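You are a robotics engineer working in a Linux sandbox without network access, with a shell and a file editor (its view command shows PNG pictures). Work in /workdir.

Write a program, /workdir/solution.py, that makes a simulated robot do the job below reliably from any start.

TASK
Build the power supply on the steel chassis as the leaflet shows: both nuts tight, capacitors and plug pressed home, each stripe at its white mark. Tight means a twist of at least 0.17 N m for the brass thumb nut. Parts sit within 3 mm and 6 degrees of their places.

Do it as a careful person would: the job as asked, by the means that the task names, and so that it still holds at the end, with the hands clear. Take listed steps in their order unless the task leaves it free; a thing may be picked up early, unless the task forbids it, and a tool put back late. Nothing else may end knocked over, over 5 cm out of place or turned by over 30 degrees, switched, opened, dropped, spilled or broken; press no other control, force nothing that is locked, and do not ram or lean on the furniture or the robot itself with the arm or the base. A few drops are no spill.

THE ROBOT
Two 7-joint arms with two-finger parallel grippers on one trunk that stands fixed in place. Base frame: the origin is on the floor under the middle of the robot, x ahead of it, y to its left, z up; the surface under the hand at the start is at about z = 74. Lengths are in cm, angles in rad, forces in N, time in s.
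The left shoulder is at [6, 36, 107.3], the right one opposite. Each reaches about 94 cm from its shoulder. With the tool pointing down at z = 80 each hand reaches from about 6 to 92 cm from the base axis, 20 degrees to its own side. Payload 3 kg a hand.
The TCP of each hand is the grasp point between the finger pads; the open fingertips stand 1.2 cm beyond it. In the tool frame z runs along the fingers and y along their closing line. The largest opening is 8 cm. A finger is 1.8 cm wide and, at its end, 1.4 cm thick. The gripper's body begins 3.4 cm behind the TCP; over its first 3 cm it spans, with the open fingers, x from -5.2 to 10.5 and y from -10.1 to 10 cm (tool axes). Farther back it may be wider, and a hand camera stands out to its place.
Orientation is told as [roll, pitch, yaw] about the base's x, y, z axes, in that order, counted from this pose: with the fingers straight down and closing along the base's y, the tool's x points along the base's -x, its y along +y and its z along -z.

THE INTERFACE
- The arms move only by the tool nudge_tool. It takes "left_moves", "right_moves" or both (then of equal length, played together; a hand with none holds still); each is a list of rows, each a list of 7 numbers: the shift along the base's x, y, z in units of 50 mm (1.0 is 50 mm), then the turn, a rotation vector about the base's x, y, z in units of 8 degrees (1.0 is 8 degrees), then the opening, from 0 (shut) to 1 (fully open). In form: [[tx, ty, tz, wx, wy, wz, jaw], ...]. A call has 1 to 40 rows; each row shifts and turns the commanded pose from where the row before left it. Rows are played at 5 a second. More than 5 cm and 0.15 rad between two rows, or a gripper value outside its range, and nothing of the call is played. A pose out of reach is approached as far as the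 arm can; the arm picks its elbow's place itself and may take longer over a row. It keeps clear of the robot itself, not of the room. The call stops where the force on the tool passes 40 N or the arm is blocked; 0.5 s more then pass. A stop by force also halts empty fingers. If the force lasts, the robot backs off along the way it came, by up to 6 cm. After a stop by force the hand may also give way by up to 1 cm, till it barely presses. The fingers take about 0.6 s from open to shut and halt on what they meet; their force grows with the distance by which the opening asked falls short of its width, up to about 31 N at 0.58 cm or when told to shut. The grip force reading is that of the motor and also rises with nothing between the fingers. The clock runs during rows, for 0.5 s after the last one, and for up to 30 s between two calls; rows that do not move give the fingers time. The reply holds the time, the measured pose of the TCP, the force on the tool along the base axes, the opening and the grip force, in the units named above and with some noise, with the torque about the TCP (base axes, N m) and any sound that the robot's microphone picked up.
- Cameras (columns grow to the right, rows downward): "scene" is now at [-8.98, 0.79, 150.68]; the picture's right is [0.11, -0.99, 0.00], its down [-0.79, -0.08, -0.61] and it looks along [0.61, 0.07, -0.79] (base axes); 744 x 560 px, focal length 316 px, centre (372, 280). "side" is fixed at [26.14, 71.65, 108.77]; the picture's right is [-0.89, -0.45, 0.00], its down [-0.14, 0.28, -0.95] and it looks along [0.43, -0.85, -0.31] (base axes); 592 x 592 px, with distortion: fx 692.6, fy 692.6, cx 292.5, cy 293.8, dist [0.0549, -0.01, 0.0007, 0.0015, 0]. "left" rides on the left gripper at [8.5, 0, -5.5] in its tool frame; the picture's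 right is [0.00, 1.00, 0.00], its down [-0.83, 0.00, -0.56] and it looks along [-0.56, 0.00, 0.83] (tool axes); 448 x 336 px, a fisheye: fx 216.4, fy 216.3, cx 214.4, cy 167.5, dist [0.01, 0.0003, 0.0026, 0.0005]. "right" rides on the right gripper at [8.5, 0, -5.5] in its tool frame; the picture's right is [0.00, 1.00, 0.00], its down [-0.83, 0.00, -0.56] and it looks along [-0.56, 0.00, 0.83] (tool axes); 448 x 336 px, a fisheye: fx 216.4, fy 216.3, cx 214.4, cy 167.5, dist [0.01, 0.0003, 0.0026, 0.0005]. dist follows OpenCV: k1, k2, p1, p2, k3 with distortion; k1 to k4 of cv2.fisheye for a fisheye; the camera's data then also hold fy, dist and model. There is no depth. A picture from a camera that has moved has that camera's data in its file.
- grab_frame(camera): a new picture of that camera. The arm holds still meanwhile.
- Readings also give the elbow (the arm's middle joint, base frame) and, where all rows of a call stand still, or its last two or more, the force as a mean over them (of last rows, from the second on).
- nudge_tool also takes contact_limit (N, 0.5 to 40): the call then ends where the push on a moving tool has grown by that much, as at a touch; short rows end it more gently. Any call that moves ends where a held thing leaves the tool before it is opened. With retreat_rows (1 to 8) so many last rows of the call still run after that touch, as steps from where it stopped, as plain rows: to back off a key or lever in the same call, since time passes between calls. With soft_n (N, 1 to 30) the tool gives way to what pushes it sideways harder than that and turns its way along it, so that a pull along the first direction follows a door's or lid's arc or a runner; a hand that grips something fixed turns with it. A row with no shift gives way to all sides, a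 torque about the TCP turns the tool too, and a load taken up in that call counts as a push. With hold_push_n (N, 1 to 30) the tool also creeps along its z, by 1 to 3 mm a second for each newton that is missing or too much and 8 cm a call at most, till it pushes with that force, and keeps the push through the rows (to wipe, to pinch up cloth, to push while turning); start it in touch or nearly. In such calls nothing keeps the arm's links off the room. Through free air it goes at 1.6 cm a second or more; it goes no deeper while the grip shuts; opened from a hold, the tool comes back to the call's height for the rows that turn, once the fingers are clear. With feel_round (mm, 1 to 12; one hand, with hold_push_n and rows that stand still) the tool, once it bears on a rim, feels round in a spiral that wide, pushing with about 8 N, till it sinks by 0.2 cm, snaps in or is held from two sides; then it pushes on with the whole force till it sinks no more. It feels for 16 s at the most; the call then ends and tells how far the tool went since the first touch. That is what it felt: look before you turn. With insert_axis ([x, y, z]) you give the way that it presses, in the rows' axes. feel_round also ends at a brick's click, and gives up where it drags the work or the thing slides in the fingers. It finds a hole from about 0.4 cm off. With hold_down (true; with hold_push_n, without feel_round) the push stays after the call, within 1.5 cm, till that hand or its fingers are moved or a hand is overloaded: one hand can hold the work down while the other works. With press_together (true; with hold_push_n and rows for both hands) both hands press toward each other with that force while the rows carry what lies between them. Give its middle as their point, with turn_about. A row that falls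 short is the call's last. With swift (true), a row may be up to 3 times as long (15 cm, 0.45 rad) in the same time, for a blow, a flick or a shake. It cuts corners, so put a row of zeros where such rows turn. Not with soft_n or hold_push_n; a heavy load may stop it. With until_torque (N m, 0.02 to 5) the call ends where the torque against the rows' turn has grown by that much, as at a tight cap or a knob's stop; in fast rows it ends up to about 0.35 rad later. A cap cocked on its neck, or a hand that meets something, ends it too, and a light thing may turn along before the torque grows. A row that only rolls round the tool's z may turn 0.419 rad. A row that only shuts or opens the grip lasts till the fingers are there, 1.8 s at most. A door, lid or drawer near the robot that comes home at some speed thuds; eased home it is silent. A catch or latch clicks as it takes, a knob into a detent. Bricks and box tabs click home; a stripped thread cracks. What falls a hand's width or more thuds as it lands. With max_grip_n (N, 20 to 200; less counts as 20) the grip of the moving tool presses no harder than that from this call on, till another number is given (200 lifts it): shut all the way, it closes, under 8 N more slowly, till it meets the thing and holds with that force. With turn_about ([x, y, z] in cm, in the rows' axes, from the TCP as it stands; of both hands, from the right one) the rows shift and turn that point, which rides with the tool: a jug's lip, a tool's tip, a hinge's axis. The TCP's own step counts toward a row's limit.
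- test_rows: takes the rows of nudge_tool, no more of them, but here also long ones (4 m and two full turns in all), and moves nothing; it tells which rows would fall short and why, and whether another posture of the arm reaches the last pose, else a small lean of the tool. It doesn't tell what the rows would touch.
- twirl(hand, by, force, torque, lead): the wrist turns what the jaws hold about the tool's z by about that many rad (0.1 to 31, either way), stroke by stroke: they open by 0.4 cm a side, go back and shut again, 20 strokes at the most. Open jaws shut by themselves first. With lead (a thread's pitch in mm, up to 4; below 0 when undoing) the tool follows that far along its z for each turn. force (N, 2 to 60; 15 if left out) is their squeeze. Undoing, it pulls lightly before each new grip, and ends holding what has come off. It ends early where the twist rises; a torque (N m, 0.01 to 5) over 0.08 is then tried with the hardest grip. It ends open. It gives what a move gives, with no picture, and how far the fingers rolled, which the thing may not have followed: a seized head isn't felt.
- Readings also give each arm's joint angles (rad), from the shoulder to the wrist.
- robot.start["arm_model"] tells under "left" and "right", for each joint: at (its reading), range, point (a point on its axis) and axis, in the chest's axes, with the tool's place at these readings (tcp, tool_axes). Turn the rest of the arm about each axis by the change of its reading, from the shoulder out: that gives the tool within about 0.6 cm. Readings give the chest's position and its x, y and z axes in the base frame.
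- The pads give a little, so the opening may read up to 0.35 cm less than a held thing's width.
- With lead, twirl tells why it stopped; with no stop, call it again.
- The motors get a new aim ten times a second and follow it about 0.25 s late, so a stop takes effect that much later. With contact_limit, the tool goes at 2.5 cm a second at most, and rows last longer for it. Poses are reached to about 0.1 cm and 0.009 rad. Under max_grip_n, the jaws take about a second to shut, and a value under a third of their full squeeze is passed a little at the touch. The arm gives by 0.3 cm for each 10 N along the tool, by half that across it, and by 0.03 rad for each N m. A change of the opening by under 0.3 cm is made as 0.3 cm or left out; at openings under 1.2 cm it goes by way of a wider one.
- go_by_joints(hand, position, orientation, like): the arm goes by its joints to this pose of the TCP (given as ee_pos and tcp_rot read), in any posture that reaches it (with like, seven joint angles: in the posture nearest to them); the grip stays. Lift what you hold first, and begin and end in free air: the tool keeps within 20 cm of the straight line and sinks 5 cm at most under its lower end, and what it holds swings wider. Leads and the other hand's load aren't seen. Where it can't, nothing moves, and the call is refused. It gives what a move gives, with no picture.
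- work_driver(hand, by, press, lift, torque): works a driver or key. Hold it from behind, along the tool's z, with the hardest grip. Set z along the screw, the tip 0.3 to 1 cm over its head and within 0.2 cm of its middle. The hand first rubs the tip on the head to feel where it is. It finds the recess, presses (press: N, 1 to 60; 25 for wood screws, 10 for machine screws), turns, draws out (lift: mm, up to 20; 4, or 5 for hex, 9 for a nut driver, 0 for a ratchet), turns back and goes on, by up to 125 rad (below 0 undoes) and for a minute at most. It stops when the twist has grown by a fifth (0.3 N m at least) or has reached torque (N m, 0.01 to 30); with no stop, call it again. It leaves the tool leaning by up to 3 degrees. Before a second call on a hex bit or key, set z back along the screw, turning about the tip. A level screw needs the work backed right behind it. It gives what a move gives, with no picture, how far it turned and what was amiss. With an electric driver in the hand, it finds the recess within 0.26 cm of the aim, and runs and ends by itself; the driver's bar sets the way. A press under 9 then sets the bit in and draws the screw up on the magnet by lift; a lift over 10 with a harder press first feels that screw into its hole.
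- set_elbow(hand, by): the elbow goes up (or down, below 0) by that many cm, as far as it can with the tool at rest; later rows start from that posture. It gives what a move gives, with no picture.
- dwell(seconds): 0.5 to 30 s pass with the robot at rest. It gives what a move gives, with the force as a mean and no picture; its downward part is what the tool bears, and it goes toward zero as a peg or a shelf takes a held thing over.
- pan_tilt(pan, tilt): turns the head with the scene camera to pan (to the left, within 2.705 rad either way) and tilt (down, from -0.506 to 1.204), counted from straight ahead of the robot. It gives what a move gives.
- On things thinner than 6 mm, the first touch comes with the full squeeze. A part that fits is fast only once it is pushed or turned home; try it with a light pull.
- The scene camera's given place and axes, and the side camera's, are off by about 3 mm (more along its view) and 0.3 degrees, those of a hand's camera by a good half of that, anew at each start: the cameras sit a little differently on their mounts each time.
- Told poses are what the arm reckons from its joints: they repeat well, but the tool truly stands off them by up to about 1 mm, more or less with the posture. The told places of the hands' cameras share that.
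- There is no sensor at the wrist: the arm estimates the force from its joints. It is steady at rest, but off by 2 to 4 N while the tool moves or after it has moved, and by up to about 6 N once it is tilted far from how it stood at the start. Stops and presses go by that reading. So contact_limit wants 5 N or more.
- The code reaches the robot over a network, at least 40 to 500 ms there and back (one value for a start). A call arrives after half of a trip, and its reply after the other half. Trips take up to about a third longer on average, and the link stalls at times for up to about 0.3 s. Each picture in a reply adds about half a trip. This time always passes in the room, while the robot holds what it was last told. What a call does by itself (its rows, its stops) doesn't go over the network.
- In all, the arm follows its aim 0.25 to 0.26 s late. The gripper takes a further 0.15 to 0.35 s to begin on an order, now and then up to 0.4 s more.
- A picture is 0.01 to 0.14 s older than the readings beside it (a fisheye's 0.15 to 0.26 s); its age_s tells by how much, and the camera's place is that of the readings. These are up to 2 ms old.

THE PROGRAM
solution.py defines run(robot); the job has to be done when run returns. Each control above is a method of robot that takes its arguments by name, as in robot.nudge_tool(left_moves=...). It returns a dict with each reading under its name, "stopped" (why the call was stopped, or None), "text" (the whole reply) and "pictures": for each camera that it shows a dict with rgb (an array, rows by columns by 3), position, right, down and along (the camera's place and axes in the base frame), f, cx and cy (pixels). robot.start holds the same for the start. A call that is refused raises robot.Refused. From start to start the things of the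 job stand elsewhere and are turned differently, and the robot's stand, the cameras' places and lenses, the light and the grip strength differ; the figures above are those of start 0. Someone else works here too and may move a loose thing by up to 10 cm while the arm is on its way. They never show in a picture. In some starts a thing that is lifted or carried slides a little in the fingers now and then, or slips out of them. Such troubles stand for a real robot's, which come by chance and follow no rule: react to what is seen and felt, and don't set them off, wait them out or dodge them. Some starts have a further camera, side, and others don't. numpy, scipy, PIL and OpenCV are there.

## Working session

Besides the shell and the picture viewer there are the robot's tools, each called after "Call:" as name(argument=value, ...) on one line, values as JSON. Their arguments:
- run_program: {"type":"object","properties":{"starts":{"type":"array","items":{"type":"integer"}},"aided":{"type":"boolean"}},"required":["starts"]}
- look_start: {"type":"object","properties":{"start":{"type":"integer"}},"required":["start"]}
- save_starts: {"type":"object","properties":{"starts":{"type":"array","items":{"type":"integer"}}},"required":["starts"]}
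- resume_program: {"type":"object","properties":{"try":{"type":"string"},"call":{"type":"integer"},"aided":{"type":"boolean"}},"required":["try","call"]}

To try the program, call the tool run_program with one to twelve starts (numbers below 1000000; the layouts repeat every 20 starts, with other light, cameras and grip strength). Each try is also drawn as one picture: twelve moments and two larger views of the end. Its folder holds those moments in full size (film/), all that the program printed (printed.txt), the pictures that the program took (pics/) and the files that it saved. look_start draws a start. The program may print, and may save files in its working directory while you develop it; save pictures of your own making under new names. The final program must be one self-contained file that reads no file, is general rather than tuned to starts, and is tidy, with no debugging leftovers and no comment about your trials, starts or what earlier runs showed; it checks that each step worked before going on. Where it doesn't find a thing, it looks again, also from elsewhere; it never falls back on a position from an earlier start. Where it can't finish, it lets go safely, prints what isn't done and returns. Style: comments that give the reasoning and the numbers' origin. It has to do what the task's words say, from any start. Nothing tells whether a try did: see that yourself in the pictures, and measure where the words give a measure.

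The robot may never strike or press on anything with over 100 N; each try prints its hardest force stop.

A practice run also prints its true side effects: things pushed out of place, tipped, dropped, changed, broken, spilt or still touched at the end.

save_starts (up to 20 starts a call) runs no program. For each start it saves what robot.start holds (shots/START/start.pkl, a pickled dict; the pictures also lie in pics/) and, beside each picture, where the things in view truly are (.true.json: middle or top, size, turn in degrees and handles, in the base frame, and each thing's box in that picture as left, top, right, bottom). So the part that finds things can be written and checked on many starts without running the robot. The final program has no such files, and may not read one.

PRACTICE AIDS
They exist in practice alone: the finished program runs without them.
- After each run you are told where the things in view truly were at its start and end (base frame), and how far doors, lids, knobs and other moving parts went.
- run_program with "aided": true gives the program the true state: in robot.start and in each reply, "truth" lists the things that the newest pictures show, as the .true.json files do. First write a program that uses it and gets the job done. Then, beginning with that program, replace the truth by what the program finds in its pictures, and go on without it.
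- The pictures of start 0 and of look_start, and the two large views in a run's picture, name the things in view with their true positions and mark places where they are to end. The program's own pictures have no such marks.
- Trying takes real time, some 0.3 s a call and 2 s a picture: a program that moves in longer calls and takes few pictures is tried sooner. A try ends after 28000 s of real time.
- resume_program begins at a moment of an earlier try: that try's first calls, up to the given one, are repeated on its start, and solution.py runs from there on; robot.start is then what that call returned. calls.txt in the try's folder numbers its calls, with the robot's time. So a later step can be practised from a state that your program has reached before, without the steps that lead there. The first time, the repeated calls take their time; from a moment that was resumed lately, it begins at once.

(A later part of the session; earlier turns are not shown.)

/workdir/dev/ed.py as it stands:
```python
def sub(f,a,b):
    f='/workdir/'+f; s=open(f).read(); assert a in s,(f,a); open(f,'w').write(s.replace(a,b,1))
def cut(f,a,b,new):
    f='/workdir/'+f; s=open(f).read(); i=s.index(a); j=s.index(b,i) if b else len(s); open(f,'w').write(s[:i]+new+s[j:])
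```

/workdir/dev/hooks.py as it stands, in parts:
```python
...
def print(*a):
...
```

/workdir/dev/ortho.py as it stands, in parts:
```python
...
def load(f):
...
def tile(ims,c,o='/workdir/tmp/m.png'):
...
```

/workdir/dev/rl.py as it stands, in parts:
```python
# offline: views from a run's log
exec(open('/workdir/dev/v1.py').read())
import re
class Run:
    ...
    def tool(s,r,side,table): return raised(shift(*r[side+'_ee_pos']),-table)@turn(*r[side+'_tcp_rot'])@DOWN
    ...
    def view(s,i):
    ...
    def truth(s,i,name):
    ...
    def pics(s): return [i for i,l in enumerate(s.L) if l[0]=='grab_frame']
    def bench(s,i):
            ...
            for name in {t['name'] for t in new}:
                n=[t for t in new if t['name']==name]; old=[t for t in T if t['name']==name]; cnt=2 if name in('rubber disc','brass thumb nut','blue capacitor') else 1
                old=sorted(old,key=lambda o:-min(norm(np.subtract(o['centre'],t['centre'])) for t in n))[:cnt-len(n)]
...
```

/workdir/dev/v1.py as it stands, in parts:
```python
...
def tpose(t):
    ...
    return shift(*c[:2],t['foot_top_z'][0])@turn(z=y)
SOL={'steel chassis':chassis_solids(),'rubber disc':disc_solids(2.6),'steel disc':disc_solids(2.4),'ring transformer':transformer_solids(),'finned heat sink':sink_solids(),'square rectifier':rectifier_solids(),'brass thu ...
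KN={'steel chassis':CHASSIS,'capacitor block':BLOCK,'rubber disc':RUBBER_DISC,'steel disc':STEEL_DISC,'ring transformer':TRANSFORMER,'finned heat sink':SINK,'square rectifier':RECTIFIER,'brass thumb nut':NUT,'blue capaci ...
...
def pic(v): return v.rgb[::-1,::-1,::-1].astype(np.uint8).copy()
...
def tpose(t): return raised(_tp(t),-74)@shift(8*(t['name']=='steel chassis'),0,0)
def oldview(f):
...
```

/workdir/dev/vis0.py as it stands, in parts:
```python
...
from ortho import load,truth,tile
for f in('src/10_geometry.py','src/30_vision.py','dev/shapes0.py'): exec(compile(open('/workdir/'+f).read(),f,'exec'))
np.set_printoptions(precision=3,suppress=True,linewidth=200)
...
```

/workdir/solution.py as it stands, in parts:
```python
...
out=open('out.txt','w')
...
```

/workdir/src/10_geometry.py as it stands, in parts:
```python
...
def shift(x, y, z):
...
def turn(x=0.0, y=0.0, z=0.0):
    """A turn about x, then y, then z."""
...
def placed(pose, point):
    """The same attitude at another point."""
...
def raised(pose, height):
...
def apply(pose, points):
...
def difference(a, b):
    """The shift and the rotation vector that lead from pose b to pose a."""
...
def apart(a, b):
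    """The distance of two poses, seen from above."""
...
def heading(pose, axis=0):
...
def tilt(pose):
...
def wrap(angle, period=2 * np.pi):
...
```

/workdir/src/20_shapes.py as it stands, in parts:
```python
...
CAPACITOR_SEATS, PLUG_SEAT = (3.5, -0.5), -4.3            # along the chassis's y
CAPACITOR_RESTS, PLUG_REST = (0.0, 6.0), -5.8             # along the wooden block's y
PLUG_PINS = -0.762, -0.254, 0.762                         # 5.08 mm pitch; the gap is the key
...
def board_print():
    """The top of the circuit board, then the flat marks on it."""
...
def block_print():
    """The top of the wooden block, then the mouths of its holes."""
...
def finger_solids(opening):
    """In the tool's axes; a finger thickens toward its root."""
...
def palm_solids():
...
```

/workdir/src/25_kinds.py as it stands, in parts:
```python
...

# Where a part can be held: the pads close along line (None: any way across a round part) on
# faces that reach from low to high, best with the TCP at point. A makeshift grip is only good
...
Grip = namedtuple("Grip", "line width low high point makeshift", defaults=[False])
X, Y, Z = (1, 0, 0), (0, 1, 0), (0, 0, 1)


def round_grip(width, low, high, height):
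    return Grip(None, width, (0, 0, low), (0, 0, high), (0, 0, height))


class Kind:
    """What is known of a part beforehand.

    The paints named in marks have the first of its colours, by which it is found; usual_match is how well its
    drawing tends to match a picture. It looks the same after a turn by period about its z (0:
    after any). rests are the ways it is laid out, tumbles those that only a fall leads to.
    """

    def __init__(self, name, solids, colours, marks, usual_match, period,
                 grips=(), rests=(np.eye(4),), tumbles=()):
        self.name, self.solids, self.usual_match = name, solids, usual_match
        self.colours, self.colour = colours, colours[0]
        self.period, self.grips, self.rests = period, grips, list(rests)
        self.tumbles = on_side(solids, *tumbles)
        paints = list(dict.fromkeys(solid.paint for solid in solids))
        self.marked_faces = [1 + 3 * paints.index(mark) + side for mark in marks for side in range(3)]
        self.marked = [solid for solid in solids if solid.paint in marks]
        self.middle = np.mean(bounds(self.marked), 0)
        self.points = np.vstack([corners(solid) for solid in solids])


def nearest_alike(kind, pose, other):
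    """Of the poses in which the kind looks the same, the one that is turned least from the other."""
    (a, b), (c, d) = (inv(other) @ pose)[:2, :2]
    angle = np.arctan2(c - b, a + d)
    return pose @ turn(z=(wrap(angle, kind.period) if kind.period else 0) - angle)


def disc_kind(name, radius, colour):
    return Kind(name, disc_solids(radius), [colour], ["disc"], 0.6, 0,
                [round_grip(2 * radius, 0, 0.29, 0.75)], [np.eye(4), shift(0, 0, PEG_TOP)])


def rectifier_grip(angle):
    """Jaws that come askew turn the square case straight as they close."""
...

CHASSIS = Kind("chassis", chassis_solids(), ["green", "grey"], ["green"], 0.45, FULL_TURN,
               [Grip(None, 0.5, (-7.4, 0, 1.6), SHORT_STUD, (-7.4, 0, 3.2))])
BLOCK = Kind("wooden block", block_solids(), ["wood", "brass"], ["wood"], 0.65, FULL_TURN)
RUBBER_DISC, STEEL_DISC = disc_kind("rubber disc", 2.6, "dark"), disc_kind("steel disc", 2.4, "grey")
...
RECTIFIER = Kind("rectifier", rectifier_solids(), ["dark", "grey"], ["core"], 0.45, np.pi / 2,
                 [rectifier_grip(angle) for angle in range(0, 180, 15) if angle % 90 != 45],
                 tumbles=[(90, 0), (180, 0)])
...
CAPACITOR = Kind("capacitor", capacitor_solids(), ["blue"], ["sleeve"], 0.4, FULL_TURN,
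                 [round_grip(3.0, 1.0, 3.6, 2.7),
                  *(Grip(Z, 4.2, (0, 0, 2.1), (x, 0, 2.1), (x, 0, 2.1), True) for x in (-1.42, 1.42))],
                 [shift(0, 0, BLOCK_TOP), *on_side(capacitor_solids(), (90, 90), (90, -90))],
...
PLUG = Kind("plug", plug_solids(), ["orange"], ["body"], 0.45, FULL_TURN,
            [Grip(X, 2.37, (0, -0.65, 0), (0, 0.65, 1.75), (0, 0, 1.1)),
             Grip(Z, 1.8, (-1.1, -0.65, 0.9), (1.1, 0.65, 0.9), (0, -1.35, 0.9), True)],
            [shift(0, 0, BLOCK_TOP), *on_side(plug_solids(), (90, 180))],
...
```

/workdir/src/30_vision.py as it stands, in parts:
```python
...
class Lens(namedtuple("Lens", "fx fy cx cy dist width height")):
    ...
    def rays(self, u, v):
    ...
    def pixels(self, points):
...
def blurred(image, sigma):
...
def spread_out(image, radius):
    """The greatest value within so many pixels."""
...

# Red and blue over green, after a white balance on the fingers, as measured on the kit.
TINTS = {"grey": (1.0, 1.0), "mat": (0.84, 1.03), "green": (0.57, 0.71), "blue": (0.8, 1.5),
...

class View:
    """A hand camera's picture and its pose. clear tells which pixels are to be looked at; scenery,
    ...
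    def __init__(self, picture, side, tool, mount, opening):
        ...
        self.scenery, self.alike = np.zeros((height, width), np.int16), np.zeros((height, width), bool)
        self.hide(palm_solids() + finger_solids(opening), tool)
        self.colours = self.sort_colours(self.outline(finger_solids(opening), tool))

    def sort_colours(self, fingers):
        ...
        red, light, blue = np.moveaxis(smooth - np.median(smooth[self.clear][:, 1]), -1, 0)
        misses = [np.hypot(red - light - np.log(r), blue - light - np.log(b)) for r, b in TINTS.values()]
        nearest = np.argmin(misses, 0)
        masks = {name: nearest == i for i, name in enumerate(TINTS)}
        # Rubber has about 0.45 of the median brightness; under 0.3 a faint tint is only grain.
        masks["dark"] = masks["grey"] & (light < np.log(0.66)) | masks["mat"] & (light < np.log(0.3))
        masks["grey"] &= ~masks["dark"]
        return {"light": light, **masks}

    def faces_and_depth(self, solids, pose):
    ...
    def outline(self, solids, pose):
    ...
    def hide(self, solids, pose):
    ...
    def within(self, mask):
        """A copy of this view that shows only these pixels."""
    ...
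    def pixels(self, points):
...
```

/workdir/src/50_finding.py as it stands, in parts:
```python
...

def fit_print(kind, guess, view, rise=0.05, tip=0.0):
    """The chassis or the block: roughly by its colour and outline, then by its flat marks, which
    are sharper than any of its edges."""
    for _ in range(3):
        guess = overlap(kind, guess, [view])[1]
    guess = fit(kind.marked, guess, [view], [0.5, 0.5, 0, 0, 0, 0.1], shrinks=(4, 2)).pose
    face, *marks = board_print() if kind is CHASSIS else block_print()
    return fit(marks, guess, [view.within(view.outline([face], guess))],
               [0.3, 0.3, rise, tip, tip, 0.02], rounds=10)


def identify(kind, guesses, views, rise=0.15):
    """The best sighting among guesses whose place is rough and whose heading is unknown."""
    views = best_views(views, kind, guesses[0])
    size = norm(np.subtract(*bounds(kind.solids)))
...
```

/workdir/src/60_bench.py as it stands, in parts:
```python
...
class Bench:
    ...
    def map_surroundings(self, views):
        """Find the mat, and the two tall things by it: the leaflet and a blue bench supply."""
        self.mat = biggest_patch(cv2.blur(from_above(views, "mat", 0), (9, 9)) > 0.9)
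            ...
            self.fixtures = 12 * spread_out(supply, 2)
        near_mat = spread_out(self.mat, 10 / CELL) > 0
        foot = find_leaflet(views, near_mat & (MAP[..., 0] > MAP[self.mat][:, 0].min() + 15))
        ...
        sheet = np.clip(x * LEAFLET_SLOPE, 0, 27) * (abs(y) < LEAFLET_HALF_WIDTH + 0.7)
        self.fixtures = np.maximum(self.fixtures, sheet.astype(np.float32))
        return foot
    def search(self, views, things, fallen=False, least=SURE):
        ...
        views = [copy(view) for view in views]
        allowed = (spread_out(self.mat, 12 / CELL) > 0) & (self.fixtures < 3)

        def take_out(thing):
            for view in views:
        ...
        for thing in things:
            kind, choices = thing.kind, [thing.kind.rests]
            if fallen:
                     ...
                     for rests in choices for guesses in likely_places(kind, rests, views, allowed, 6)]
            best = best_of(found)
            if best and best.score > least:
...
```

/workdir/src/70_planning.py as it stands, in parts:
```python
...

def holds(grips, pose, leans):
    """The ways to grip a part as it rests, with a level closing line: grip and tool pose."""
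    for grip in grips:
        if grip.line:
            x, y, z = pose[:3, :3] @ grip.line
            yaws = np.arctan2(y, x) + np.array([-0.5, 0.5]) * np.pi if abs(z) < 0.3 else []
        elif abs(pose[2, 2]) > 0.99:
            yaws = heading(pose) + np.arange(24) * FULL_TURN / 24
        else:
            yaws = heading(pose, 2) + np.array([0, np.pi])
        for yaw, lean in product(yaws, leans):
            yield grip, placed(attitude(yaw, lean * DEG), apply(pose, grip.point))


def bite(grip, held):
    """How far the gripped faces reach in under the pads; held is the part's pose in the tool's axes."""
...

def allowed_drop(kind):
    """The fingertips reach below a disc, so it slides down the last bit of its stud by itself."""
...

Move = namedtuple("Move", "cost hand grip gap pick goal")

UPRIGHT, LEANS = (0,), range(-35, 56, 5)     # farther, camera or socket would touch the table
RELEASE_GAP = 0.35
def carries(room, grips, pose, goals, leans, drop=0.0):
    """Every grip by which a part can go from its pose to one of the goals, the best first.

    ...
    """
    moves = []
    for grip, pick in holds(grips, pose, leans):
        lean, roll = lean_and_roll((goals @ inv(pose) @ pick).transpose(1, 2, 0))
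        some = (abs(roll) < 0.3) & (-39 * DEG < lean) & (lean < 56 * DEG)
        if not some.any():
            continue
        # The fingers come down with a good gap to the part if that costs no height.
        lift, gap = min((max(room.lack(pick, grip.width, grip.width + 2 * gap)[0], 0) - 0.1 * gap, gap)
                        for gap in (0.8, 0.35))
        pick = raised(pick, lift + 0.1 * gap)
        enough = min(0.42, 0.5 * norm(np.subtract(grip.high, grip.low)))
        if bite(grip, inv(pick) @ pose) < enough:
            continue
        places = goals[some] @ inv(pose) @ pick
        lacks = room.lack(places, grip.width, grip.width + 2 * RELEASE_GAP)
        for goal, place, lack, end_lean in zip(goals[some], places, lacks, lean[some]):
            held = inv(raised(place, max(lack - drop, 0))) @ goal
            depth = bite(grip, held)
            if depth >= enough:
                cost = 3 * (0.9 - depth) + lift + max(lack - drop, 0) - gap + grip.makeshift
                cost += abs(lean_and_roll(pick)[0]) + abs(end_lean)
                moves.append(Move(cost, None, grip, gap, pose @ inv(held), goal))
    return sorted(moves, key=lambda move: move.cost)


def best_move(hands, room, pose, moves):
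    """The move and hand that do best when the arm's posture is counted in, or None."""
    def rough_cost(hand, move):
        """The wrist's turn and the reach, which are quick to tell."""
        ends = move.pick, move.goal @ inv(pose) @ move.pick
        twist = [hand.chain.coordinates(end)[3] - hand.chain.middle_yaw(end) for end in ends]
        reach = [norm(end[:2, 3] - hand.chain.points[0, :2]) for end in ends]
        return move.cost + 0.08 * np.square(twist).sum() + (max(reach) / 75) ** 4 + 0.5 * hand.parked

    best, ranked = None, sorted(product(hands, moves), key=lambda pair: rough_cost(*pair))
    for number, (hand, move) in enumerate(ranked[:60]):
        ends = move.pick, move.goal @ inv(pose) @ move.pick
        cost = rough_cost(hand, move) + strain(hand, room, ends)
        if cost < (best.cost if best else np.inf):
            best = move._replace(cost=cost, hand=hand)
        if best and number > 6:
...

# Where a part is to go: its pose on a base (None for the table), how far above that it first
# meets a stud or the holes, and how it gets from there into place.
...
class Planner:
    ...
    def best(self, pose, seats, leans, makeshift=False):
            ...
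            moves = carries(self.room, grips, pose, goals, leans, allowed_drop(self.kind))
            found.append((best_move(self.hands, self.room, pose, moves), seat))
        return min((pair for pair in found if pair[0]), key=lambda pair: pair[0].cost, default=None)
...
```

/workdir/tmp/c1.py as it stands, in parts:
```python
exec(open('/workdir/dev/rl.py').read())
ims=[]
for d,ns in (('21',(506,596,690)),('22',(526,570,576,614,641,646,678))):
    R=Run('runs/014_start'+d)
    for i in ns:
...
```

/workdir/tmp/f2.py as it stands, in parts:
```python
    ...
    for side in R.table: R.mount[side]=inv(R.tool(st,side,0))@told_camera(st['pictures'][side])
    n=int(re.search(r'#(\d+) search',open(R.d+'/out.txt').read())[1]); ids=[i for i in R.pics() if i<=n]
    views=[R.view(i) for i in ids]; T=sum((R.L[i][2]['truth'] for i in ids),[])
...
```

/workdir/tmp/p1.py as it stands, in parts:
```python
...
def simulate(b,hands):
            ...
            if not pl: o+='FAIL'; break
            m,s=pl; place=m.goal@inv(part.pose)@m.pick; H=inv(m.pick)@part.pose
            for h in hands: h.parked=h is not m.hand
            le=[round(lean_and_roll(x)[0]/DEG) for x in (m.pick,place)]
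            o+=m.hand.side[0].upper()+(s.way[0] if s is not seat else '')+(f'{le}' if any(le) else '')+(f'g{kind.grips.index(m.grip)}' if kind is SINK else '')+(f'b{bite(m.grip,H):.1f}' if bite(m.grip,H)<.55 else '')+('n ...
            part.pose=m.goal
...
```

View /workdir/tmp/m.png

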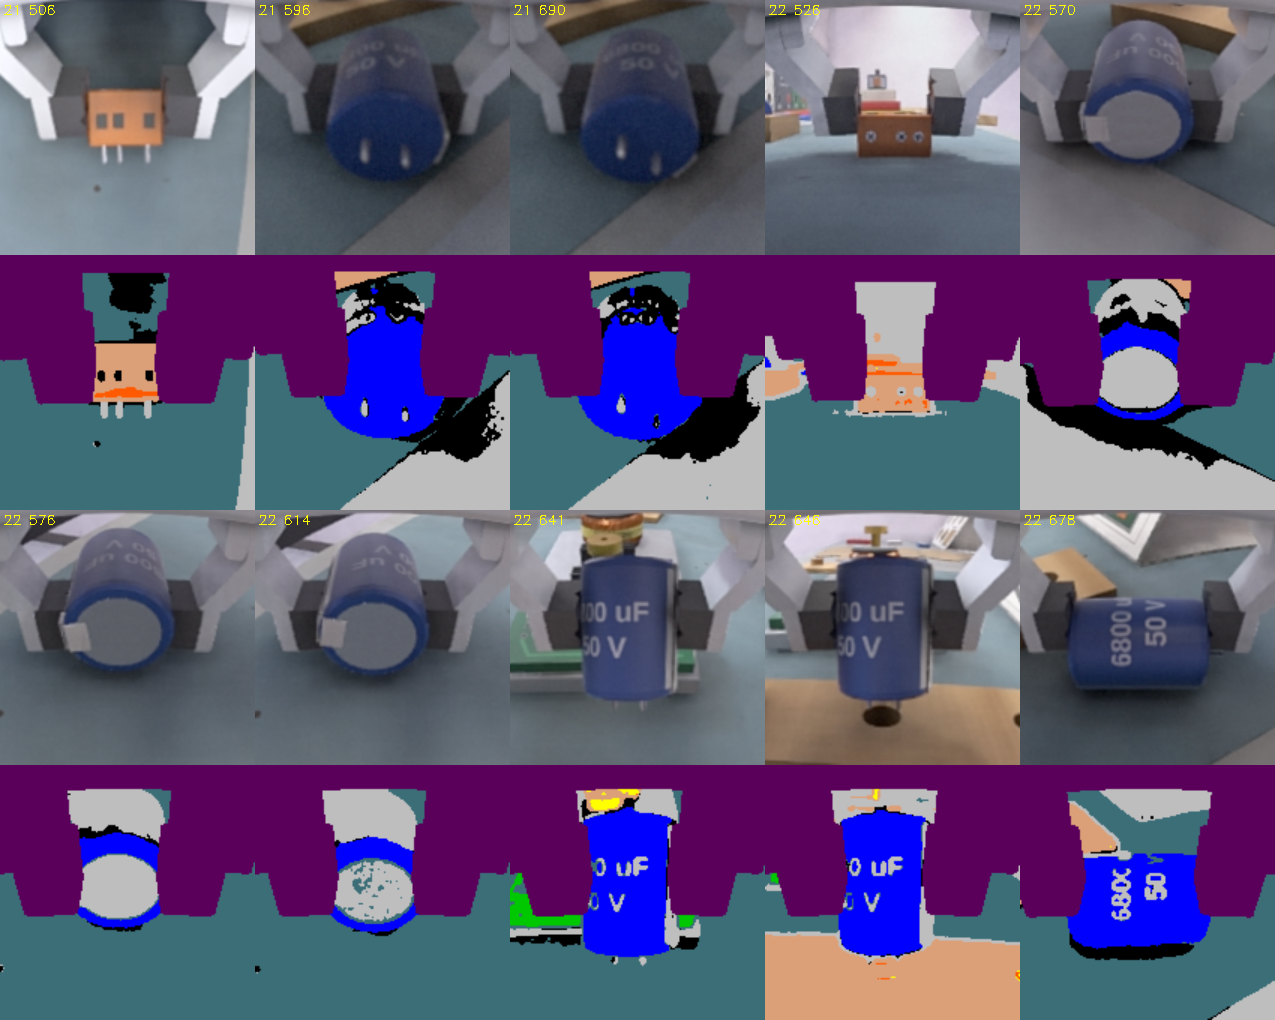

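```bash
cd /workdir && cat >> src/30_vision.py <<'E'


def edge_field(view):
    """Each pixel's edge, as a vector at twice its angle: the same in any light, on any background."""
    across, down = slopes(blurred(view.rgb, 1.0))
    doubled = np.dstack([dot(across, across) - dot(down, down), 2 * dot(across, down)])
    size = norm(doubled, axis=-1)
    return doubled / (blurred(size, 2) + 4 * np.median(size[view.clear]))[..., None]


def track_slide(solids, held, before, after):
    """How a part has slid between the pads from one view to another, by where its edges went.

    held is its pose in the tool's axes in the first view. Gives the slide in those axes, and
    the share of its edges that is found again with that slide and without any.
    """
    own, hand = (before.faces_and_depth(shape, pose)[1]
                 for shape, pose in ((solids, before.tool @ held), (before.hand, before.tool)))
    own = np.where(own < 1e3, own, -spread_out(-own, 2))
    old, new = edge_field(before) * (own < -spread_out(-hand, 2))[..., None], edge_field(after)
    v, u = np.unravel_index(np.argsort(norm(old, axis=-1), None)[-900::2], own.shape)
    mount = inv(before.tool) @ before.camera
    points = apply(mount, before.lens.rays(u, v).T * np.minimum(own[v, u], 20)[:, None])
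    middle = points.mean(0)

    def poses(slides):
        """Slides are along x, along z, and a tip about the closing line."""
        pose = np.tile(np.eye(4), (len(slides), 1, 1))
        pose[:, :3, :3] = Rotation.from_rotvec(np.outer(slides[:, 2], Y)).as_matrix()
        pose[:, [0, 2], 3] = slides[:, :2]
        return shift(*middle) @ pose @ shift(*-middle)

    def found_again(slides, field):
        seen = (inv(mount) @ poses(slides)).astype(np.float32)
        seen = points.astype(np.float32) @ seen[:, :3, :3].transpose(0, 2, 1) + seen[:, None, :3, 3]
        there = cv2.remap(field, before.lens.pixels(seen).astype(np.float32), None, cv2.INTER_LINEAR)
        return np.tensordot(there, old[v, u]) / np.square(old[v, u]).sum()

    # From a grid of about two pixels, the best twenty are refined by ever smaller steps.
    step = np.array([0.12, 0.12, 0.08])
    slides = step * list(product(range(-15, 16), range(-10, 18), range(-8, 9)))
    for blur in 1.5, 1, 0.5, 0.1:
        best = slides[np.argsort(-found_again(slides, blurred(new, blur)))[:20]]
        step = step / 2
        slides = np.unique((best[:, None] + step * list(product(range(-2, 3), repeat=3))).reshape(-1, 3), axis=0)
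    return poses(best)[0], *found_again(np.array([best[0], np.zeros(3)]), new)
E
python3 - <<'E'
exec(open('dev/ed.py').read())
sub('src/30_vision.py',"""        self.hide(palm_solids() + finger_solids(opening), tool)
""","""        self.hand = palm_solids() + finger_solids(opening)
        self.hide(self.hand, tool)
""")
E
cat > tmp/c2.py <<'E'
exec(open('/workdir/dev/rl.py').read())
for d in sys.argv[1:]:
    R=Run('runs/'+d); ref=None; o=''
    for l in open('runs/'+d+'/out.txt'):
        w=l.split()
        if len(w)<3: continue
        if w[1]=='shut': ref=None
        if w[1] in('hold','SLID'):
            i=int(w[0][1:]); name,K=[(n,k) for n,k in KN.items() if k.name.startswith(w[2]) and k is not CHASSIS][0]; v=R.view(i)
            t=min([t for t in R.L[i][2]['truth'] if t['name']==name],key=lambda t:norm(np.subtract(t['centre'],v.tool[:3,3]+[0,0,74])),default=None)
            if t is None: continue
            c=apply(inv(v.tool),np.subtract(t['centre'],[0,0,74])); lean=lean_and_roll(v.tool)[0]/DEG
            if ref is None: ref=v,inv(v.tool)@tpose(t),c,t['tilt'],lean; o+='\n'+w[2]+' '; continue
            t0=time.time(); S,a,b=track_slide(K.solids,ref[1],ref[0],v); true=c-ref[2]; got=apply(S,ref[2])-ref[2]; tip=difference(S,np.eye(4))[4]/DEG
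            o+=f'| {i} {a:.2f}/{b:.2f} '+(f'{got[[0,2]].round(2)} {tip:.0f} ' if norm(got)>.06 or abs(tip)>2 or norm(true)>.2 else '')+(f'TRUE {true[[0,2]].round(2)} t{t["tilt"]-ref[3]} l{lean-ref[4]:.0f} ' if norm(true)>.2 or a>1.1*b else '')
    print(d,o.replace('0.','.'),time.time()-t0)
E
python3 tmp/c2.py 014_start22 > tmp/o1 & python3 tmp/c2.py 014_start28 014_start21; wait; cat tmp/o1
```

```text
014_start28 
rubber | 105 .92/.92 | 110 .91/.91 
transf | 149 .75/.75 | 154 .81/.81 
rubber | 190 .85/.85 | 195 .65/.65 
steel | 231 .76/.76 | 236 .61/.61 [1.23 .03] -45 
heat | 274 .75/.75 | 279 .69/.69 
rectif | 317 .68/.68 | 322 .81/.81 | 325 .81/.81 
thumb | 357 .59/.59 | 362 .56/.56 
thumb | 418 .70/.70 | 422 .76/.76 
plug | 482 .90/.90 
plug | 518 .74/.74 | 525 .78/.78 [.02 .06] 3 
capaci | 588 .65/.65 
capaci | 642 .82/.82 
capaci | 753 .69/-.01 [-.03  .94] 0 TRUE [-.05  .92] t0 l-0 
capaci | 863 .76/.76  0.6074481010437012
014_start21 
rubber | 101 .69/.69 | 106 .74/.74 
transf | 140 .72/.72 | 144 .80/.80 
rubber | 176 .62/.62 | 181 .60/.60 
steel | 213 .56/.56 | 218 .69/.69 
heat | 276 .70/.70 | 281 .64/.64 
rectif | 313 .73/.73 | 318 .82/.82 
thumb | 354 .76/.76 | 359 .79/.79 
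thumb | 412 .74/.74 [-.17  .1 ] -1 | 416 .74/.74 
plug | 476 .84/.84 | 479 .83/.83 
plug | 510 .58/.58 | 517 .67/.67 
capaci 
capaci 
capaci 
capaci 
capaci 
capaci 
capaci 
capaci  1.0400042533874512
014_start22 
rubber | 97 .71/.71 | 102 .75/.75 
transf | 152 .73/.73 | 157 .81/.81 
rubber | 189 .69/.69 | 194 .60/.60 
steel | 231 .54/.52 [-.08  .01] -2 | 236 .76/.76 
heat | 272 .27/.10 [-1.45 -.54] -41 TRUE [-2.63  8.13] t0 l-1 
heat | 337 .83/.83 | 342 .76/.76 
rectif | 375 .80/.80 | 380 .83/.83 
thumb | 412 .61/.61 | 417 .58/.04 [-.13  .45] -1 TRUE [-.01  .36] t0 l0 | 420 .59/.04 [-.31  .57] -2 TRUE [-.01  .35] t1 l-1 
thumb | 468 .68/.68 | 472 .77/.77 
plug | 530 .78/.78 | 537 .80/.79 [.01 .09] 3 
capaci | 576 .56/.34 [-.07 -.05] 1 TRUE [-.   -.08] t0 l0 | 579 .63/.38 [-.06 -.07] 0 TRUE [ .04 -.09] t14 l-14 | 582 .63/.36 [-.06 -.07] 0 TRUE [-.03 -.1 ] t14 l-14 
capaci | 614 .95/.95 
capaci | 641 .75/.75 | 646 .71/.71 | 649 .67/.67 
capaci | 684 .91/.91 
capaci | 711 .84/.84 | 716 .72/.72 
capaci | 757 .80/.80 | 762 .76/.76 
capaci | 801 .79/.79  0.5906939506530762
```

```bash
cd /workdir && cat > tmp/c3.py <<'E'
exec(open('/workdir/dev/rl.py').read())
K=CAPACITOR; ims=[]
for d,ns in (('28',(581,636,747,856)),('22',(753,))):
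    R=Run('runs/014_start'+d); P=R.pics()
    for i in ns:
        j=P.index(i); V=[R.view(n) for n in P[j-2:j+2]]
        T=[min(R.truth(n,'blue capacitor'),key=lambda p:apart(p,V[max(k,2)].tool)) for k,n in enumerate(P[j-2:j+2])]
        b=R.bench(P[j-1]); th=min(b.of_kind(K),key=lambda t:apart(t.pose,T[0])); S=[b.staged(v,th,T[k]) for k,v in enumerate(V)]
        e=lambda p,k: round(wrap(heading(p)-heading(T[k]))/DEG,1)
        pre=[e(sighting(K,T[0]@turn(z=.05),s,0.02).pose,0) for s in (S[:1],S[1:2],S[:2])]
        inh=[e(fit(K.solids,T[k]@turn(z=a),[S[k]],[.05,.05,.05,0,0,.2],T[k],rounds=10).pose,k) for k in (2,3) for a in (-.08,.08)]
        print(d,i,[round(heading(t)/DEG) for t in T],'pre',*pre,'hand',*inh,'rel',[round(heading(inv(V[k].tool)@T[k])/DEG,1) for k in (2,3)])
        if i in (636,753,581): ims+=[cv2.resize(pic(v)[y:y+150,160:310],None,fx=2,fy=2) for v,y in zip(V,(150,60,20))]
tile(ims,3,'tmp/m.png')
E
python3 tmp/c3.py
```

```text
28 581 [-81, -81, -81, 86] pre 0.3 0.3 0.5 hand 0.4 0.4 0.1 0.1 rel [np.float64(-89.5), np.float64(-89.9)]
28 636 [-81, -81, -81, 84] pre 0.4 12.9 1.6 hand 27.9 38.7 16.2 25.2 rel [np.float64(91.1), np.float64(91.3)]
28 747 [-81, -81, -81, 85] pre 0.2 14.6 1.3 hand 27.2 36.6 21.0 31.6 rel [np.float64(90.8), np.float64(90.4)]
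28 856 [-81, -81, -81, 85] pre 0.5 0.9 0.7 hand 1.0 1.0 0.5 0.5 rel [np.float64(-104.3), np.float64(-104.0)]
22 753 [79, 79, 79, -92] pre 0.7 1.1 0.9 hand 0.7 0.7 0.7 0.8 rel [np.float64(-104.1), np.float64(-103.2)]
```

View /workdir/tmp/m.png

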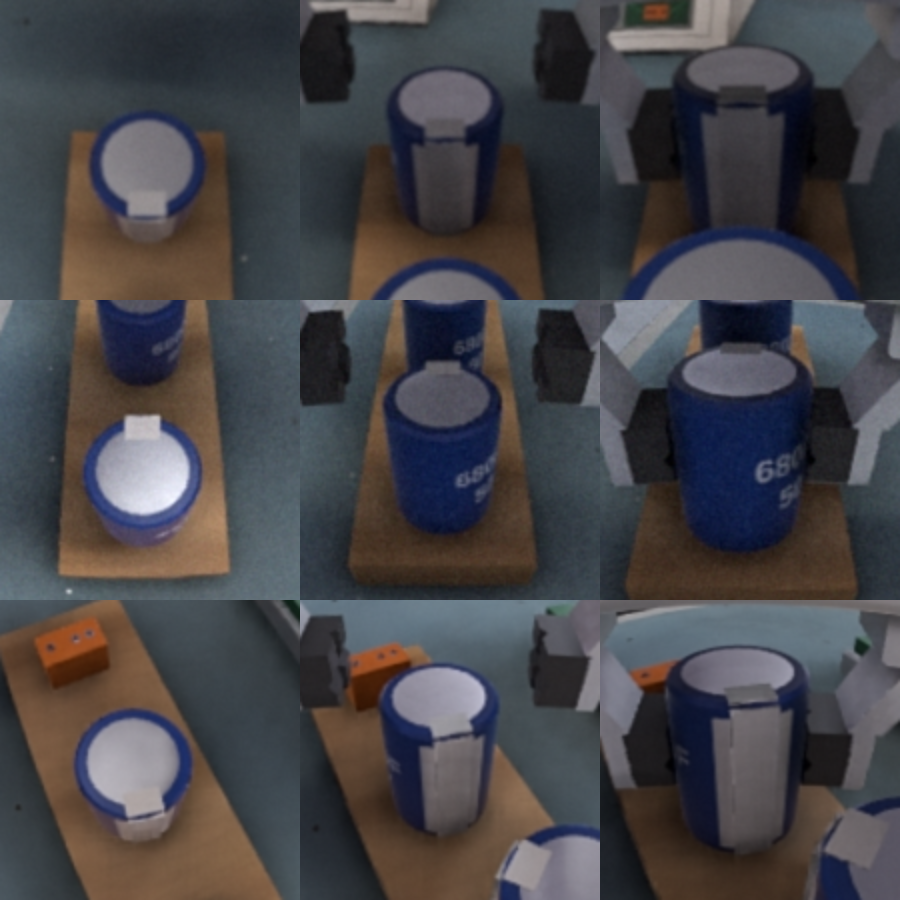

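```bash
cd /workdir && cat > tmp/c4.py <<'E'
exec(open('/workdir/dev/rl.py').read())
D={}
def add(v,things):
    sm=np.log(blurred(v.rgb,.8)+3); sm-=np.median(sm[v.outline(v.hand[1:],v.tool)],0); t=np.dstack([sm[...,0]-sm[...,1],sm[...,2]-sm[...,1]])
    near=np.full(v.clear.shape,1e3); lab=np.zeros(v.clear.shape,int); Ks=[CHASSIS,BLOCK,PLUG,CAPACITOR,NUT,TRANSFORMER,STEEL_DISC]
    for K,p in things:
        f,d=v.faces_and_depth(K.solids,p); lab=np.where(d<near,np.where(np.isin(f,K.marked_faces)&(K in Ks),Ks.index(K)+1 if K in Ks else -1,-1),lab); near=np.minimum(near,d)
    for k,K in enumerate(Ks):
        m=(cv2.erode((lab==k+1).astype(np.uint8),np.ones((5,5)))>0)&v.clear
        if m.sum()>40: D.setdefault(K.name,[]).append(t[m][np.random.randint(m.sum(),size=12)])
    m=(v.colours['mat'])&v.clear&(spread_out(lab!=0,4)==0)
    if m.sum()>40: D.setdefault('mat',[]).append(t[m][np.random.randint(m.sum(),size=8)])
for d in ('21','22','28'):
    R=Run('runs/014_start'+d)
    for i in R.pics()[::3]: add(R.view(i),[(t.kind,t.pose) for t in R.bench(i).known()])
for f in glob.glob('runs/005_start*/*.pkl'):
    if 'cal_' in f: continue
    r,v=oldview(f); add(v,[(KN[t['name']],tpose(t)) for t in r['truth'] if t['name'] in KN])
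pickle.dump(D,open('tmp/tints.pk','wb'))
E
python3 tmp/c4.py; cat > tmp/c5.py <<'E'
exec(open('/workdir/dev/v1.py').read())
D=pickle.load(open('tmp/tints.pk','rb')); im=np.full((900,900,3),255,np.uint8); px=lambda p:(int(400+450*p[0]),int(350-400*p[1]))
col={'chassis':(0,160,0),'wooden block':(90,130,170),'plug':(0,0,255),'capacitor':(255,0,0),'thumb nut':(0,210,210),'transformer':(200,0,200),'steel disc':(130,130,130),'mat':(200,200,0)}
for n in col:
    for p in np.vstack(D[n])[:2500]: cv2.circle(im,px(p),1,col[n],-1)
for n,t in TINTS.items(): cv2.circle(im,px(np.log(t)),6,(0,0,0),2)
for g in np.arange(-1.2,1.1,.2): cv2.putText(im,f'{g:.1f}',(px((g,0))[0]-10,890),0,.4,0); cv2.putText(im,f'{g:.1f}',(0,px((0,g))[1]+4),0,.4,0)
cv2.imwrite('tmp/m.png',im)
E
python3 tmp/c5.py
```

```text
(no output)
```

View /workdir/tmp/m.png

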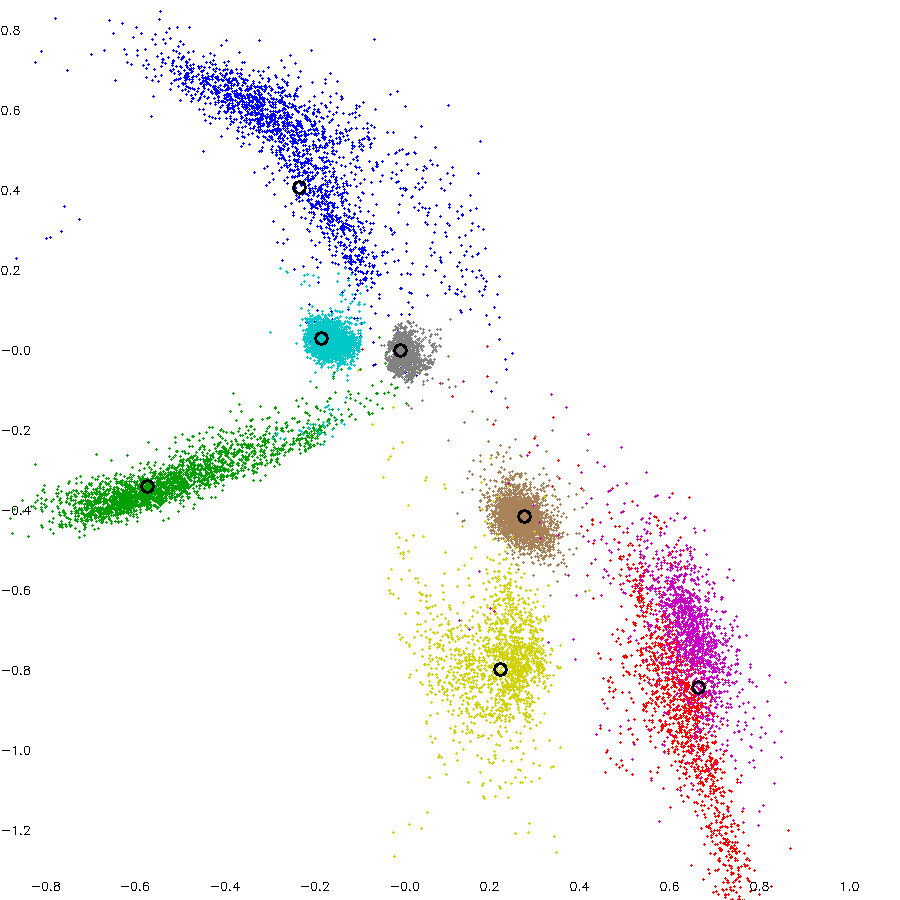

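```bash
cd /workdir && cp -r src old/src_c4 && python3 - <<'E'
exec(open('dev/ed.py').read())
# ---- vision
f='src/30_vision.py'
cut(f,'# Red and blue over green','class View:','''# Red and blue over green, after a white balance on the fingers, as measured on the kit; and the
# same for its glossy parts where the lamp's glare washes them out.
TINTS = {"grey": (1.0, 1.0), "mat": (0.84, 1.03), "green": (0.57, 0.71), "blue": (0.8, 1.5),
         "orange": (1.94, 0.43), "brass": (1.25, 0.47), "wood": (1.32, 0.66)}
GLARED = {"green": (0.84, 0.81), "blue": (0.95, 1.35), "orange": (1.65, 0.66), "brass": (1.06, 0.56)}


''')
cut(f,'        misses = [np.hypot(red','        # Rubber has','''        misses = [np.hypot(red - light - np.log(r), blue - light - np.log(b))
                  for r, b in (*TINTS.values(), *GLARED.values())]
        nearest, nearest_of_all = np.argmin(misses[:len(TINTS)], 0), np.argmin(misses, 0)
        masks = {name: nearest == i for i, name in enumerate(TINTS)}
        for i, name in enumerate(GLARED, len(TINTS)):
            masks[name] |= nearest_of_all == i
''')
cut(f,'    # From a grid of about two pixels',None,'''    # From a grid of about two pixels, the best twenty are refined by ever smaller steps. Of
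    # slides that look alike from the camera, the one straight down is the likeliest.
    step = np.array([0.12, 0.12, 0.08])
    slides = step * list(product(range(-12, 13), range(-10, 18), range(-6, 7)))
    down_x, _, down_z = after.tool[2, :3]
    for blur in 1.5, 1, 0.5, 0.1:
        oddness = 0.15 * (abs(slides @ [down_z, -down_x, 0]) + abs(slides[:, 2]))
        best = slides[np.argsort(oddness - found_again(slides, blurred(new, blur)))[:20]]
        step = step / 2
        slides = best[:, None] + step * list(product(range(-2, 3), repeat=3))
        slides = np.unique(slides.reshape(-1, 3).round(5), axis=0)
    return poses(best)[0], *found_again(np.array([best[0], np.zeros(3)]), new)
''')
# ---- kinds
f='src/25_kinds.py'
cut(f,'# Where a part can be held','class Kind:','''X, Y, Z = (1, 0, 0), (0, 1, 0), (0, 0, 1)


class Grip(namedtuple("Grip", "line width low high point makeshift askew", defaults=[False, 0.0])):
    """Where a part can be held: the pads close along line (None: any way across a round part) on
    faces that reach from low to high, best with the TCP at point. A makeshift grip is only good
    for getting the part out of a corner; jaws that come askew turn the part as they close."""

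    def heading(self, pose):
        """The heading of the line, or None for an upright round part."""
        if self.line:
            x, y, _ = pose[:3, :3] @ self.line
            return np.arctan2(y, x)
        return None if abs(pose[2, 2]) > 0.95 else heading(pose, 2) + np.pi / 2

    def span(self):
        """The opening at which the pads, 1.8 cm wide, first touch."""
        return (self.width + 1.8 * abs(np.sin(self.askew))) / np.cos(self.askew)

    def bite(self, held):
        """How far the faces reach in under the pads; held is the part's pose in the tool's axes."""
        faces = list(product(*map(np.unique, np.linspace(self.low, self.high, 7).T)))
        x, _, z = apply(held, faces).T
        return np.minimum(0.9 - abs(x), np.minimum(1.2 - z, z + 0.8)).max()

    def squeezed(self, tool, pose):
        """The part in the tool's axes once the jaws have shut: in their middle, and square to them."""
        middle, line = shift(*apply(pose, np.mean([self.low, self.high], 0))), self.heading(pose)
        askew = 0 if line is None else wrap(heading(tool, 1) - line, np.pi)
        pivot = inv(tool) @ middle
        return shift(0, -pivot[1, 3], 0) @ pivot @ turn(z=askew) @ inv(middle) @ pose


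def round_grip(width, low, high, height):
    return Grip(None, width, (0, 0, low), (0, 0, high), (0, 0, height))


def also_askew(*grips):
    return [*grips, *(grip._replace(makeshift=True, askew=angle * DEG)
                      for grip in grips for angle in (-30, -15, 15, 30))]


''')
cut(f,'def rectifier_grip','CHASSIS = Kind','')
sub(f,''', FULL_TURN,
               [Grip(None, 0.5, (-7.4, 0, 1.6), SHORT_STUD, (-7.4, 0, 3.2))])''',', FULL_TURN)')
sub(f,'[rectifier_grip(angle) for angle in range(0, 180, 15) if angle % 90 != 45],','''also_askew(*(Grip(line, 2.84, (-0.7, -0.7, 0), (0.7, 0.7, 0.86), (0, 0, 1.3))
                              for line in (X, Y))),''')
sub(f,'''[round_grip(3.0, 1.0, 3.6, 2.7),
                  *(Grip(Z, 4.2, (0, 0, 2.1), (x, 0, 2.1), (x, 0, 2.1), True) for x in (-1.42, 1.42))],''','''also_askew(round_grip(3.0, 1.0, 3.6, 2.7),
                            *(Grip(Z, 4.2, (0, 0, 2.1), (x, y, 2.1), (x, y, 2.1), True)
                              for x, y in ((-1.42, 0), (1.42, 0), (0, -1.42), (0, 1.42)))),''')
sub(f,'''[Grip(X, 2.37, (0, -0.65, 0), (0, 0.65, 1.75), (0, 0, 1.1)),
             Grip(Z, 1.8, (-1.1, -0.65, 0.9), (1.1, 0.65, 0.9), (0, -1.35, 0.9), True)],''','''also_askew(Grip(X, 2.37, (0, -0.65, 0), (0, 0.65, 1.75), (0, 0, 1.1)),
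                       *(Grip(Z, 1.8, (-1.1, -0.65, 0.9), (1.1, 0.65, 0.9), (0, y, 0.9), True)
                         for y in (-1.35, 1.35))),''')
# ---- planning
f='src/70_planning.py'
cut(f,'def holds(','def allowed_drop','''def holds(grips, pose, leans):
    """The ways to grip a part as it rests, with a level closing line: grip and tool pose."""
    for grip in grips:
        line, point = grip.heading(pose), apply(pose, grip.point)
        upended = grip.line and abs(pose[2, :3] @ grip.line) > 0.3
        # A grip on the ends has to stay above the pins.
        if upended or grip.line == Z and point[2] < pose[2, 3] + 1:
            continue
        yaws = (heading(pose) + np.arange(24) * FULL_TURN / 24 if line is None
                else line + grip.askew + np.array([-0.5, 0.5]) * np.pi)
        for yaw, lean in product(yaws, leans):
            yield grip, placed(attitude(yaw, lean * DEG), point)


''')
cut(f,'Move = namedtuple','UPRIGHT, LEANS','''# pick and place are poses of the tool; goal is that of the part.
Move = namedtuple("Move", "cost hand grip gap pick place goal")

''')
cut(f,'    moves = []\n    for grip, pick','# Where a part is to go','''    moves = []
    for grip, pick in holds(grips, pose, leans):
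        lean, roll = lean_and_roll((goals @ inv(grip.squeezed(pick, pose))).transpose(1, 2, 0))
        some = (abs(roll) < 0.3) & (-39 * DEG < lean) & (lean < 56 * DEG)
        if not some.any():
            continue
        # The fingers come down with a good gap to the part if that costs no height.
        lift, gap = min((max(room.lack(pick, grip.width, grip.span() + 2 * gap)[0], 0) - 0.1 * gap, gap)
                        for gap in (0.8, 0.35))
        pick = raised(pick, lift + 0.1 * gap)
        held = grip.squeezed(pick, pose)
        enough = min(0.42, 0.5 * norm(np.subtract(grip.high, grip.low)))
        if grip.bite(held) < enough:
            continue
        places = goals[some] @ inv(held)
        lacks = np.maximum(room.lack(places, grip.width, grip.width + 2 * RELEASE_GAP) - drop, 0)
        for goal, place, lack, end_lean in zip(goals[some], places, lacks, lean[some]):
            higher = inv(place) @ raised(place, lack)
            bite = grip.bite(inv(higher) @ held)
            if bite >= enough:
                cost = 3 * (0.9 - bite) + lift + lack - gap + grip.makeshift + 2 * abs(grip.askew)
                cost += abs(lean_and_roll(pick)[0]) + abs(end_lean)
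                moves.append(Move(cost, None, grip, gap, pick @ higher, place @ higher, goal))
    return moves


def best_move(hands, room, moves):
    """The move and hand that do best when the arm's posture is counted in, or None."""
    def rough_cost(hand, move):
        """The wrist's turn and the reach, which are quick to tell."""
        ends = move.pick, move.place
        twist = [hand.chain.coordinates(end)[3] - hand.chain.middle_yaw(end) for end in ends]
        reach = [norm(end[:2, 3] - hand.chain.points[0, :2]) for end in ends]
        return move.cost + 0.08 * np.square(twist).sum() + (max(reach) / 75) ** 4 + 0.5 * hand.parked

    best, ranked = None, sorted(product(hands, moves), key=lambda pair: rough_cost(*pair))
    for number, (hand, move) in enumerate(ranked[:60]):
        cost = rough_cost(hand, move) + strain(hand, room, [move.pick, move.place])
        if cost < (best.cost if best else np.inf):
            best = move._replace(cost=cost, hand=hand)
        if best and number > 6:
            break
    return best


''')
sub(f,'from its pose to one of the goals, the best first.','from its pose to one of the goals.')
sub(f,'best_move(self.hands, self.room, pose, moves)','best_move(self.hands, self.room, moves)')
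# ---- finding
f='src/50_finding.py'
cut(f,'def fit_print','def identify','''def fit_print(kind, guess, view, rise=0.05, tip=0.0):
    """The chassis or the block by its flat marks, which are sharper than any of its edges. In case
    it has moved too far for them, they are also tried where its colour and outline put it."""
    moved = guess
    for _ in range(3):
        moved = overlap(kind, moved, [view])[1]
    moved = fit(kind.marked, moved, [view], [0.5, 0.5, 0, 0, 0, 0.1], shrinks=(4, 2)).pose
    face, *marks = board_print() if kind is CHASSIS else block_print()
    return max((fit(marks, pose, [view.within(view.outline([face], pose))],
                    [0.3, 0.3, rise, tip, tip, 0.02], rounds=10) for pose in (guess, moved)),
               key=lambda found: found.share)


''')
# ---- bench
f='src/60_bench.py'
cut(f,'        """Find the mat, and the two','        near_mat =','''        """Find the mat, and the tall things by it: the leaflet and a neighbour's test rig."""
        self.mat = biggest_patch(cv2.blur(from_above(views, "mat", 0), (9, 9)) > 0.9)
        if not self.mat.any():
            raise Setback("the mat was not found")
        # The rig begins with a blue supply, 10 cm high on a base; no part of the kit shows 50 cm2
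        # of blue. Meters stand on its outer side, and a leaflet of their own behind them.
        blue = from_above(views, "blue", 1.5) * (MAP[..., 0] < MAP[self.mat][:, 0].max())
        supply = MAP[biggest_patch(cv2.blur(blue, (7, 7)) > 0.5)]
        if len(supply) * CELL ** 2 > 50:
            outward = np.array([1, np.sign(supply[:, 1].mean())])
            x, y = np.moveaxis(MAP * outward - (supply * outward).min(0) + 0.5, -1, 0)
            self.fixtures = np.clip((x - 8) * LEAFLET_SLOPE, 12, 27) * (x > 0) * (y > 0)
''')
sub(f,'np.maximum(self.fixtures, sheet.astype(np.float32))','np.maximum(self.fixtures, sheet).astype(np.float32)')
cut(f,'        allowed = (spread_out(self.mat, 12','        def take_out','''        # The table ends 2.5 cm in front of the mat.
        allowed = (spread_out(self.mat, 12 / CELL) > 0) & (self.fixtures < 3)
        allowed &= MAP[..., 0] > MAP[self.mat][:, 0].min() - 2.5
        heights = self.heights()

''')
cut(f,'            kind, choices = thing.kind','            best = best_of(found)','''            kind, choices = thing.kind, [(thing.kind.rests, allowed)]
            if fallen:
                lying = [rest for rest in kind.rests if rest[2, 3] < 1 or tilt(rest) > 1] + kind.tumbles
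                choices += [([raised(rest, z) for rest in lying], allowed * spread_out(abs(heights - z) < 0.5, 4))
                            for z in (0, PLATE_TOP, BOARD_TOP)]
            found = [identify(kind, guesses, views)
                     for rests, where in choices for guesses in likely_places(kind, rests, views, where, 6)]
''')
E
sed -i 's/place=m.goal@inv(part.pose)@m.pick; H=inv(m.pick)@part.pose/place=m.place; H=inv(place)@m.goal/; s/bite(m.grip,H)/m.grip.bite(H)/g; s/(f.g{kind.grips.index(m.grip)}. if kind is SINK else ..)/(f"g{kind.grips.index(m.grip)}" if m.grip.makeshift else "")/' tmp/p1.py
(python3 tmp/p1.py a 0 1 2 3 4 5 6 7 8 9 > tmp/o1 &  python3 tmp/p1.py b 10 11 12 13 14 15 16 17 18 19; wait; cat tmp/o1)
```

```text
10 plu:Rl[10, 10]g1b0.5Ls[55, -35]b0.5 cap:RlRs[55, -35] 5
11 plu:Rlg1b0.5Ls[55, -35]b0.5 cap:RlRs[55, -35] cap:Rl[10, 10]Rs[55, -35]b0.5 5
12 plu:RlLs[55, -35]b0.5 cap:Rlg1Rs[-35, 55] 6
13 plu:RlLs[55, -35]b0.5 cap:Rl[10, 10]g1Rs[55, -35] 4
14 cap:RlRs[55, -35] cap:Rl[10, 10]Rs[-35, 55] 6
15 plu:LlLs[55, -35]b0.5 cap:RlLs[55, -35] cap:Rlg1Ls[55, -35] 6
16 plu:RlLs[-35, 55] 4
17 plu:Ls[55, -35]b0.5 cap:Rl[20, 20]Rs[55, -35] cap:RlRs[55, -35] 6
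18 cap:Rl[20, 20]Rs[55, -35] cap:Rl[-10, -10]Rs[55, -35] 5
19 plu:Ls[55, -35]b0.5 cap:Rlg1Rs[55, -35] cap:Rlg9Rs[55, -35] 5
0 rec:Llg7L cap:RlRs[55, -35] cap:Rl[20, 20]Rs[55, -35]b0.4 6
1 plu:Rlg1b0.5Ls[55, -35]b0.5 cap:RlRs[55, -35] 4
2 plu:Ls[-35, 55] cap:RlRs[55, -35] cap:Rlg1Rs[55, -35]b0.5 4
3 tra:Ll[10, 10]L plu:LlLs[55, -35]b0.5 cap:Rlg1Rs[55, -35] 12
4 thu:Rl[10, 10]R plu:RlLs[-35, 55] cap:Rl[10, 10]Rs[55, -35] 13
5 cap:RlRs[-35, 55] cap:RlRs[55, -35]b0.5 5
6 plu:Ls[55, -35]b0.5 3
7 cap:Rs[55, -35] cap:RlRs[55, -35] 4
8 plu:Rlg1b0.5Ls[-35, 55] 3
9 plu:Ls[55, -35]b0.5 cap:RlRs[55, -35] cap:Rl[30, 30]Rs[55, -35]b0.5 6
```

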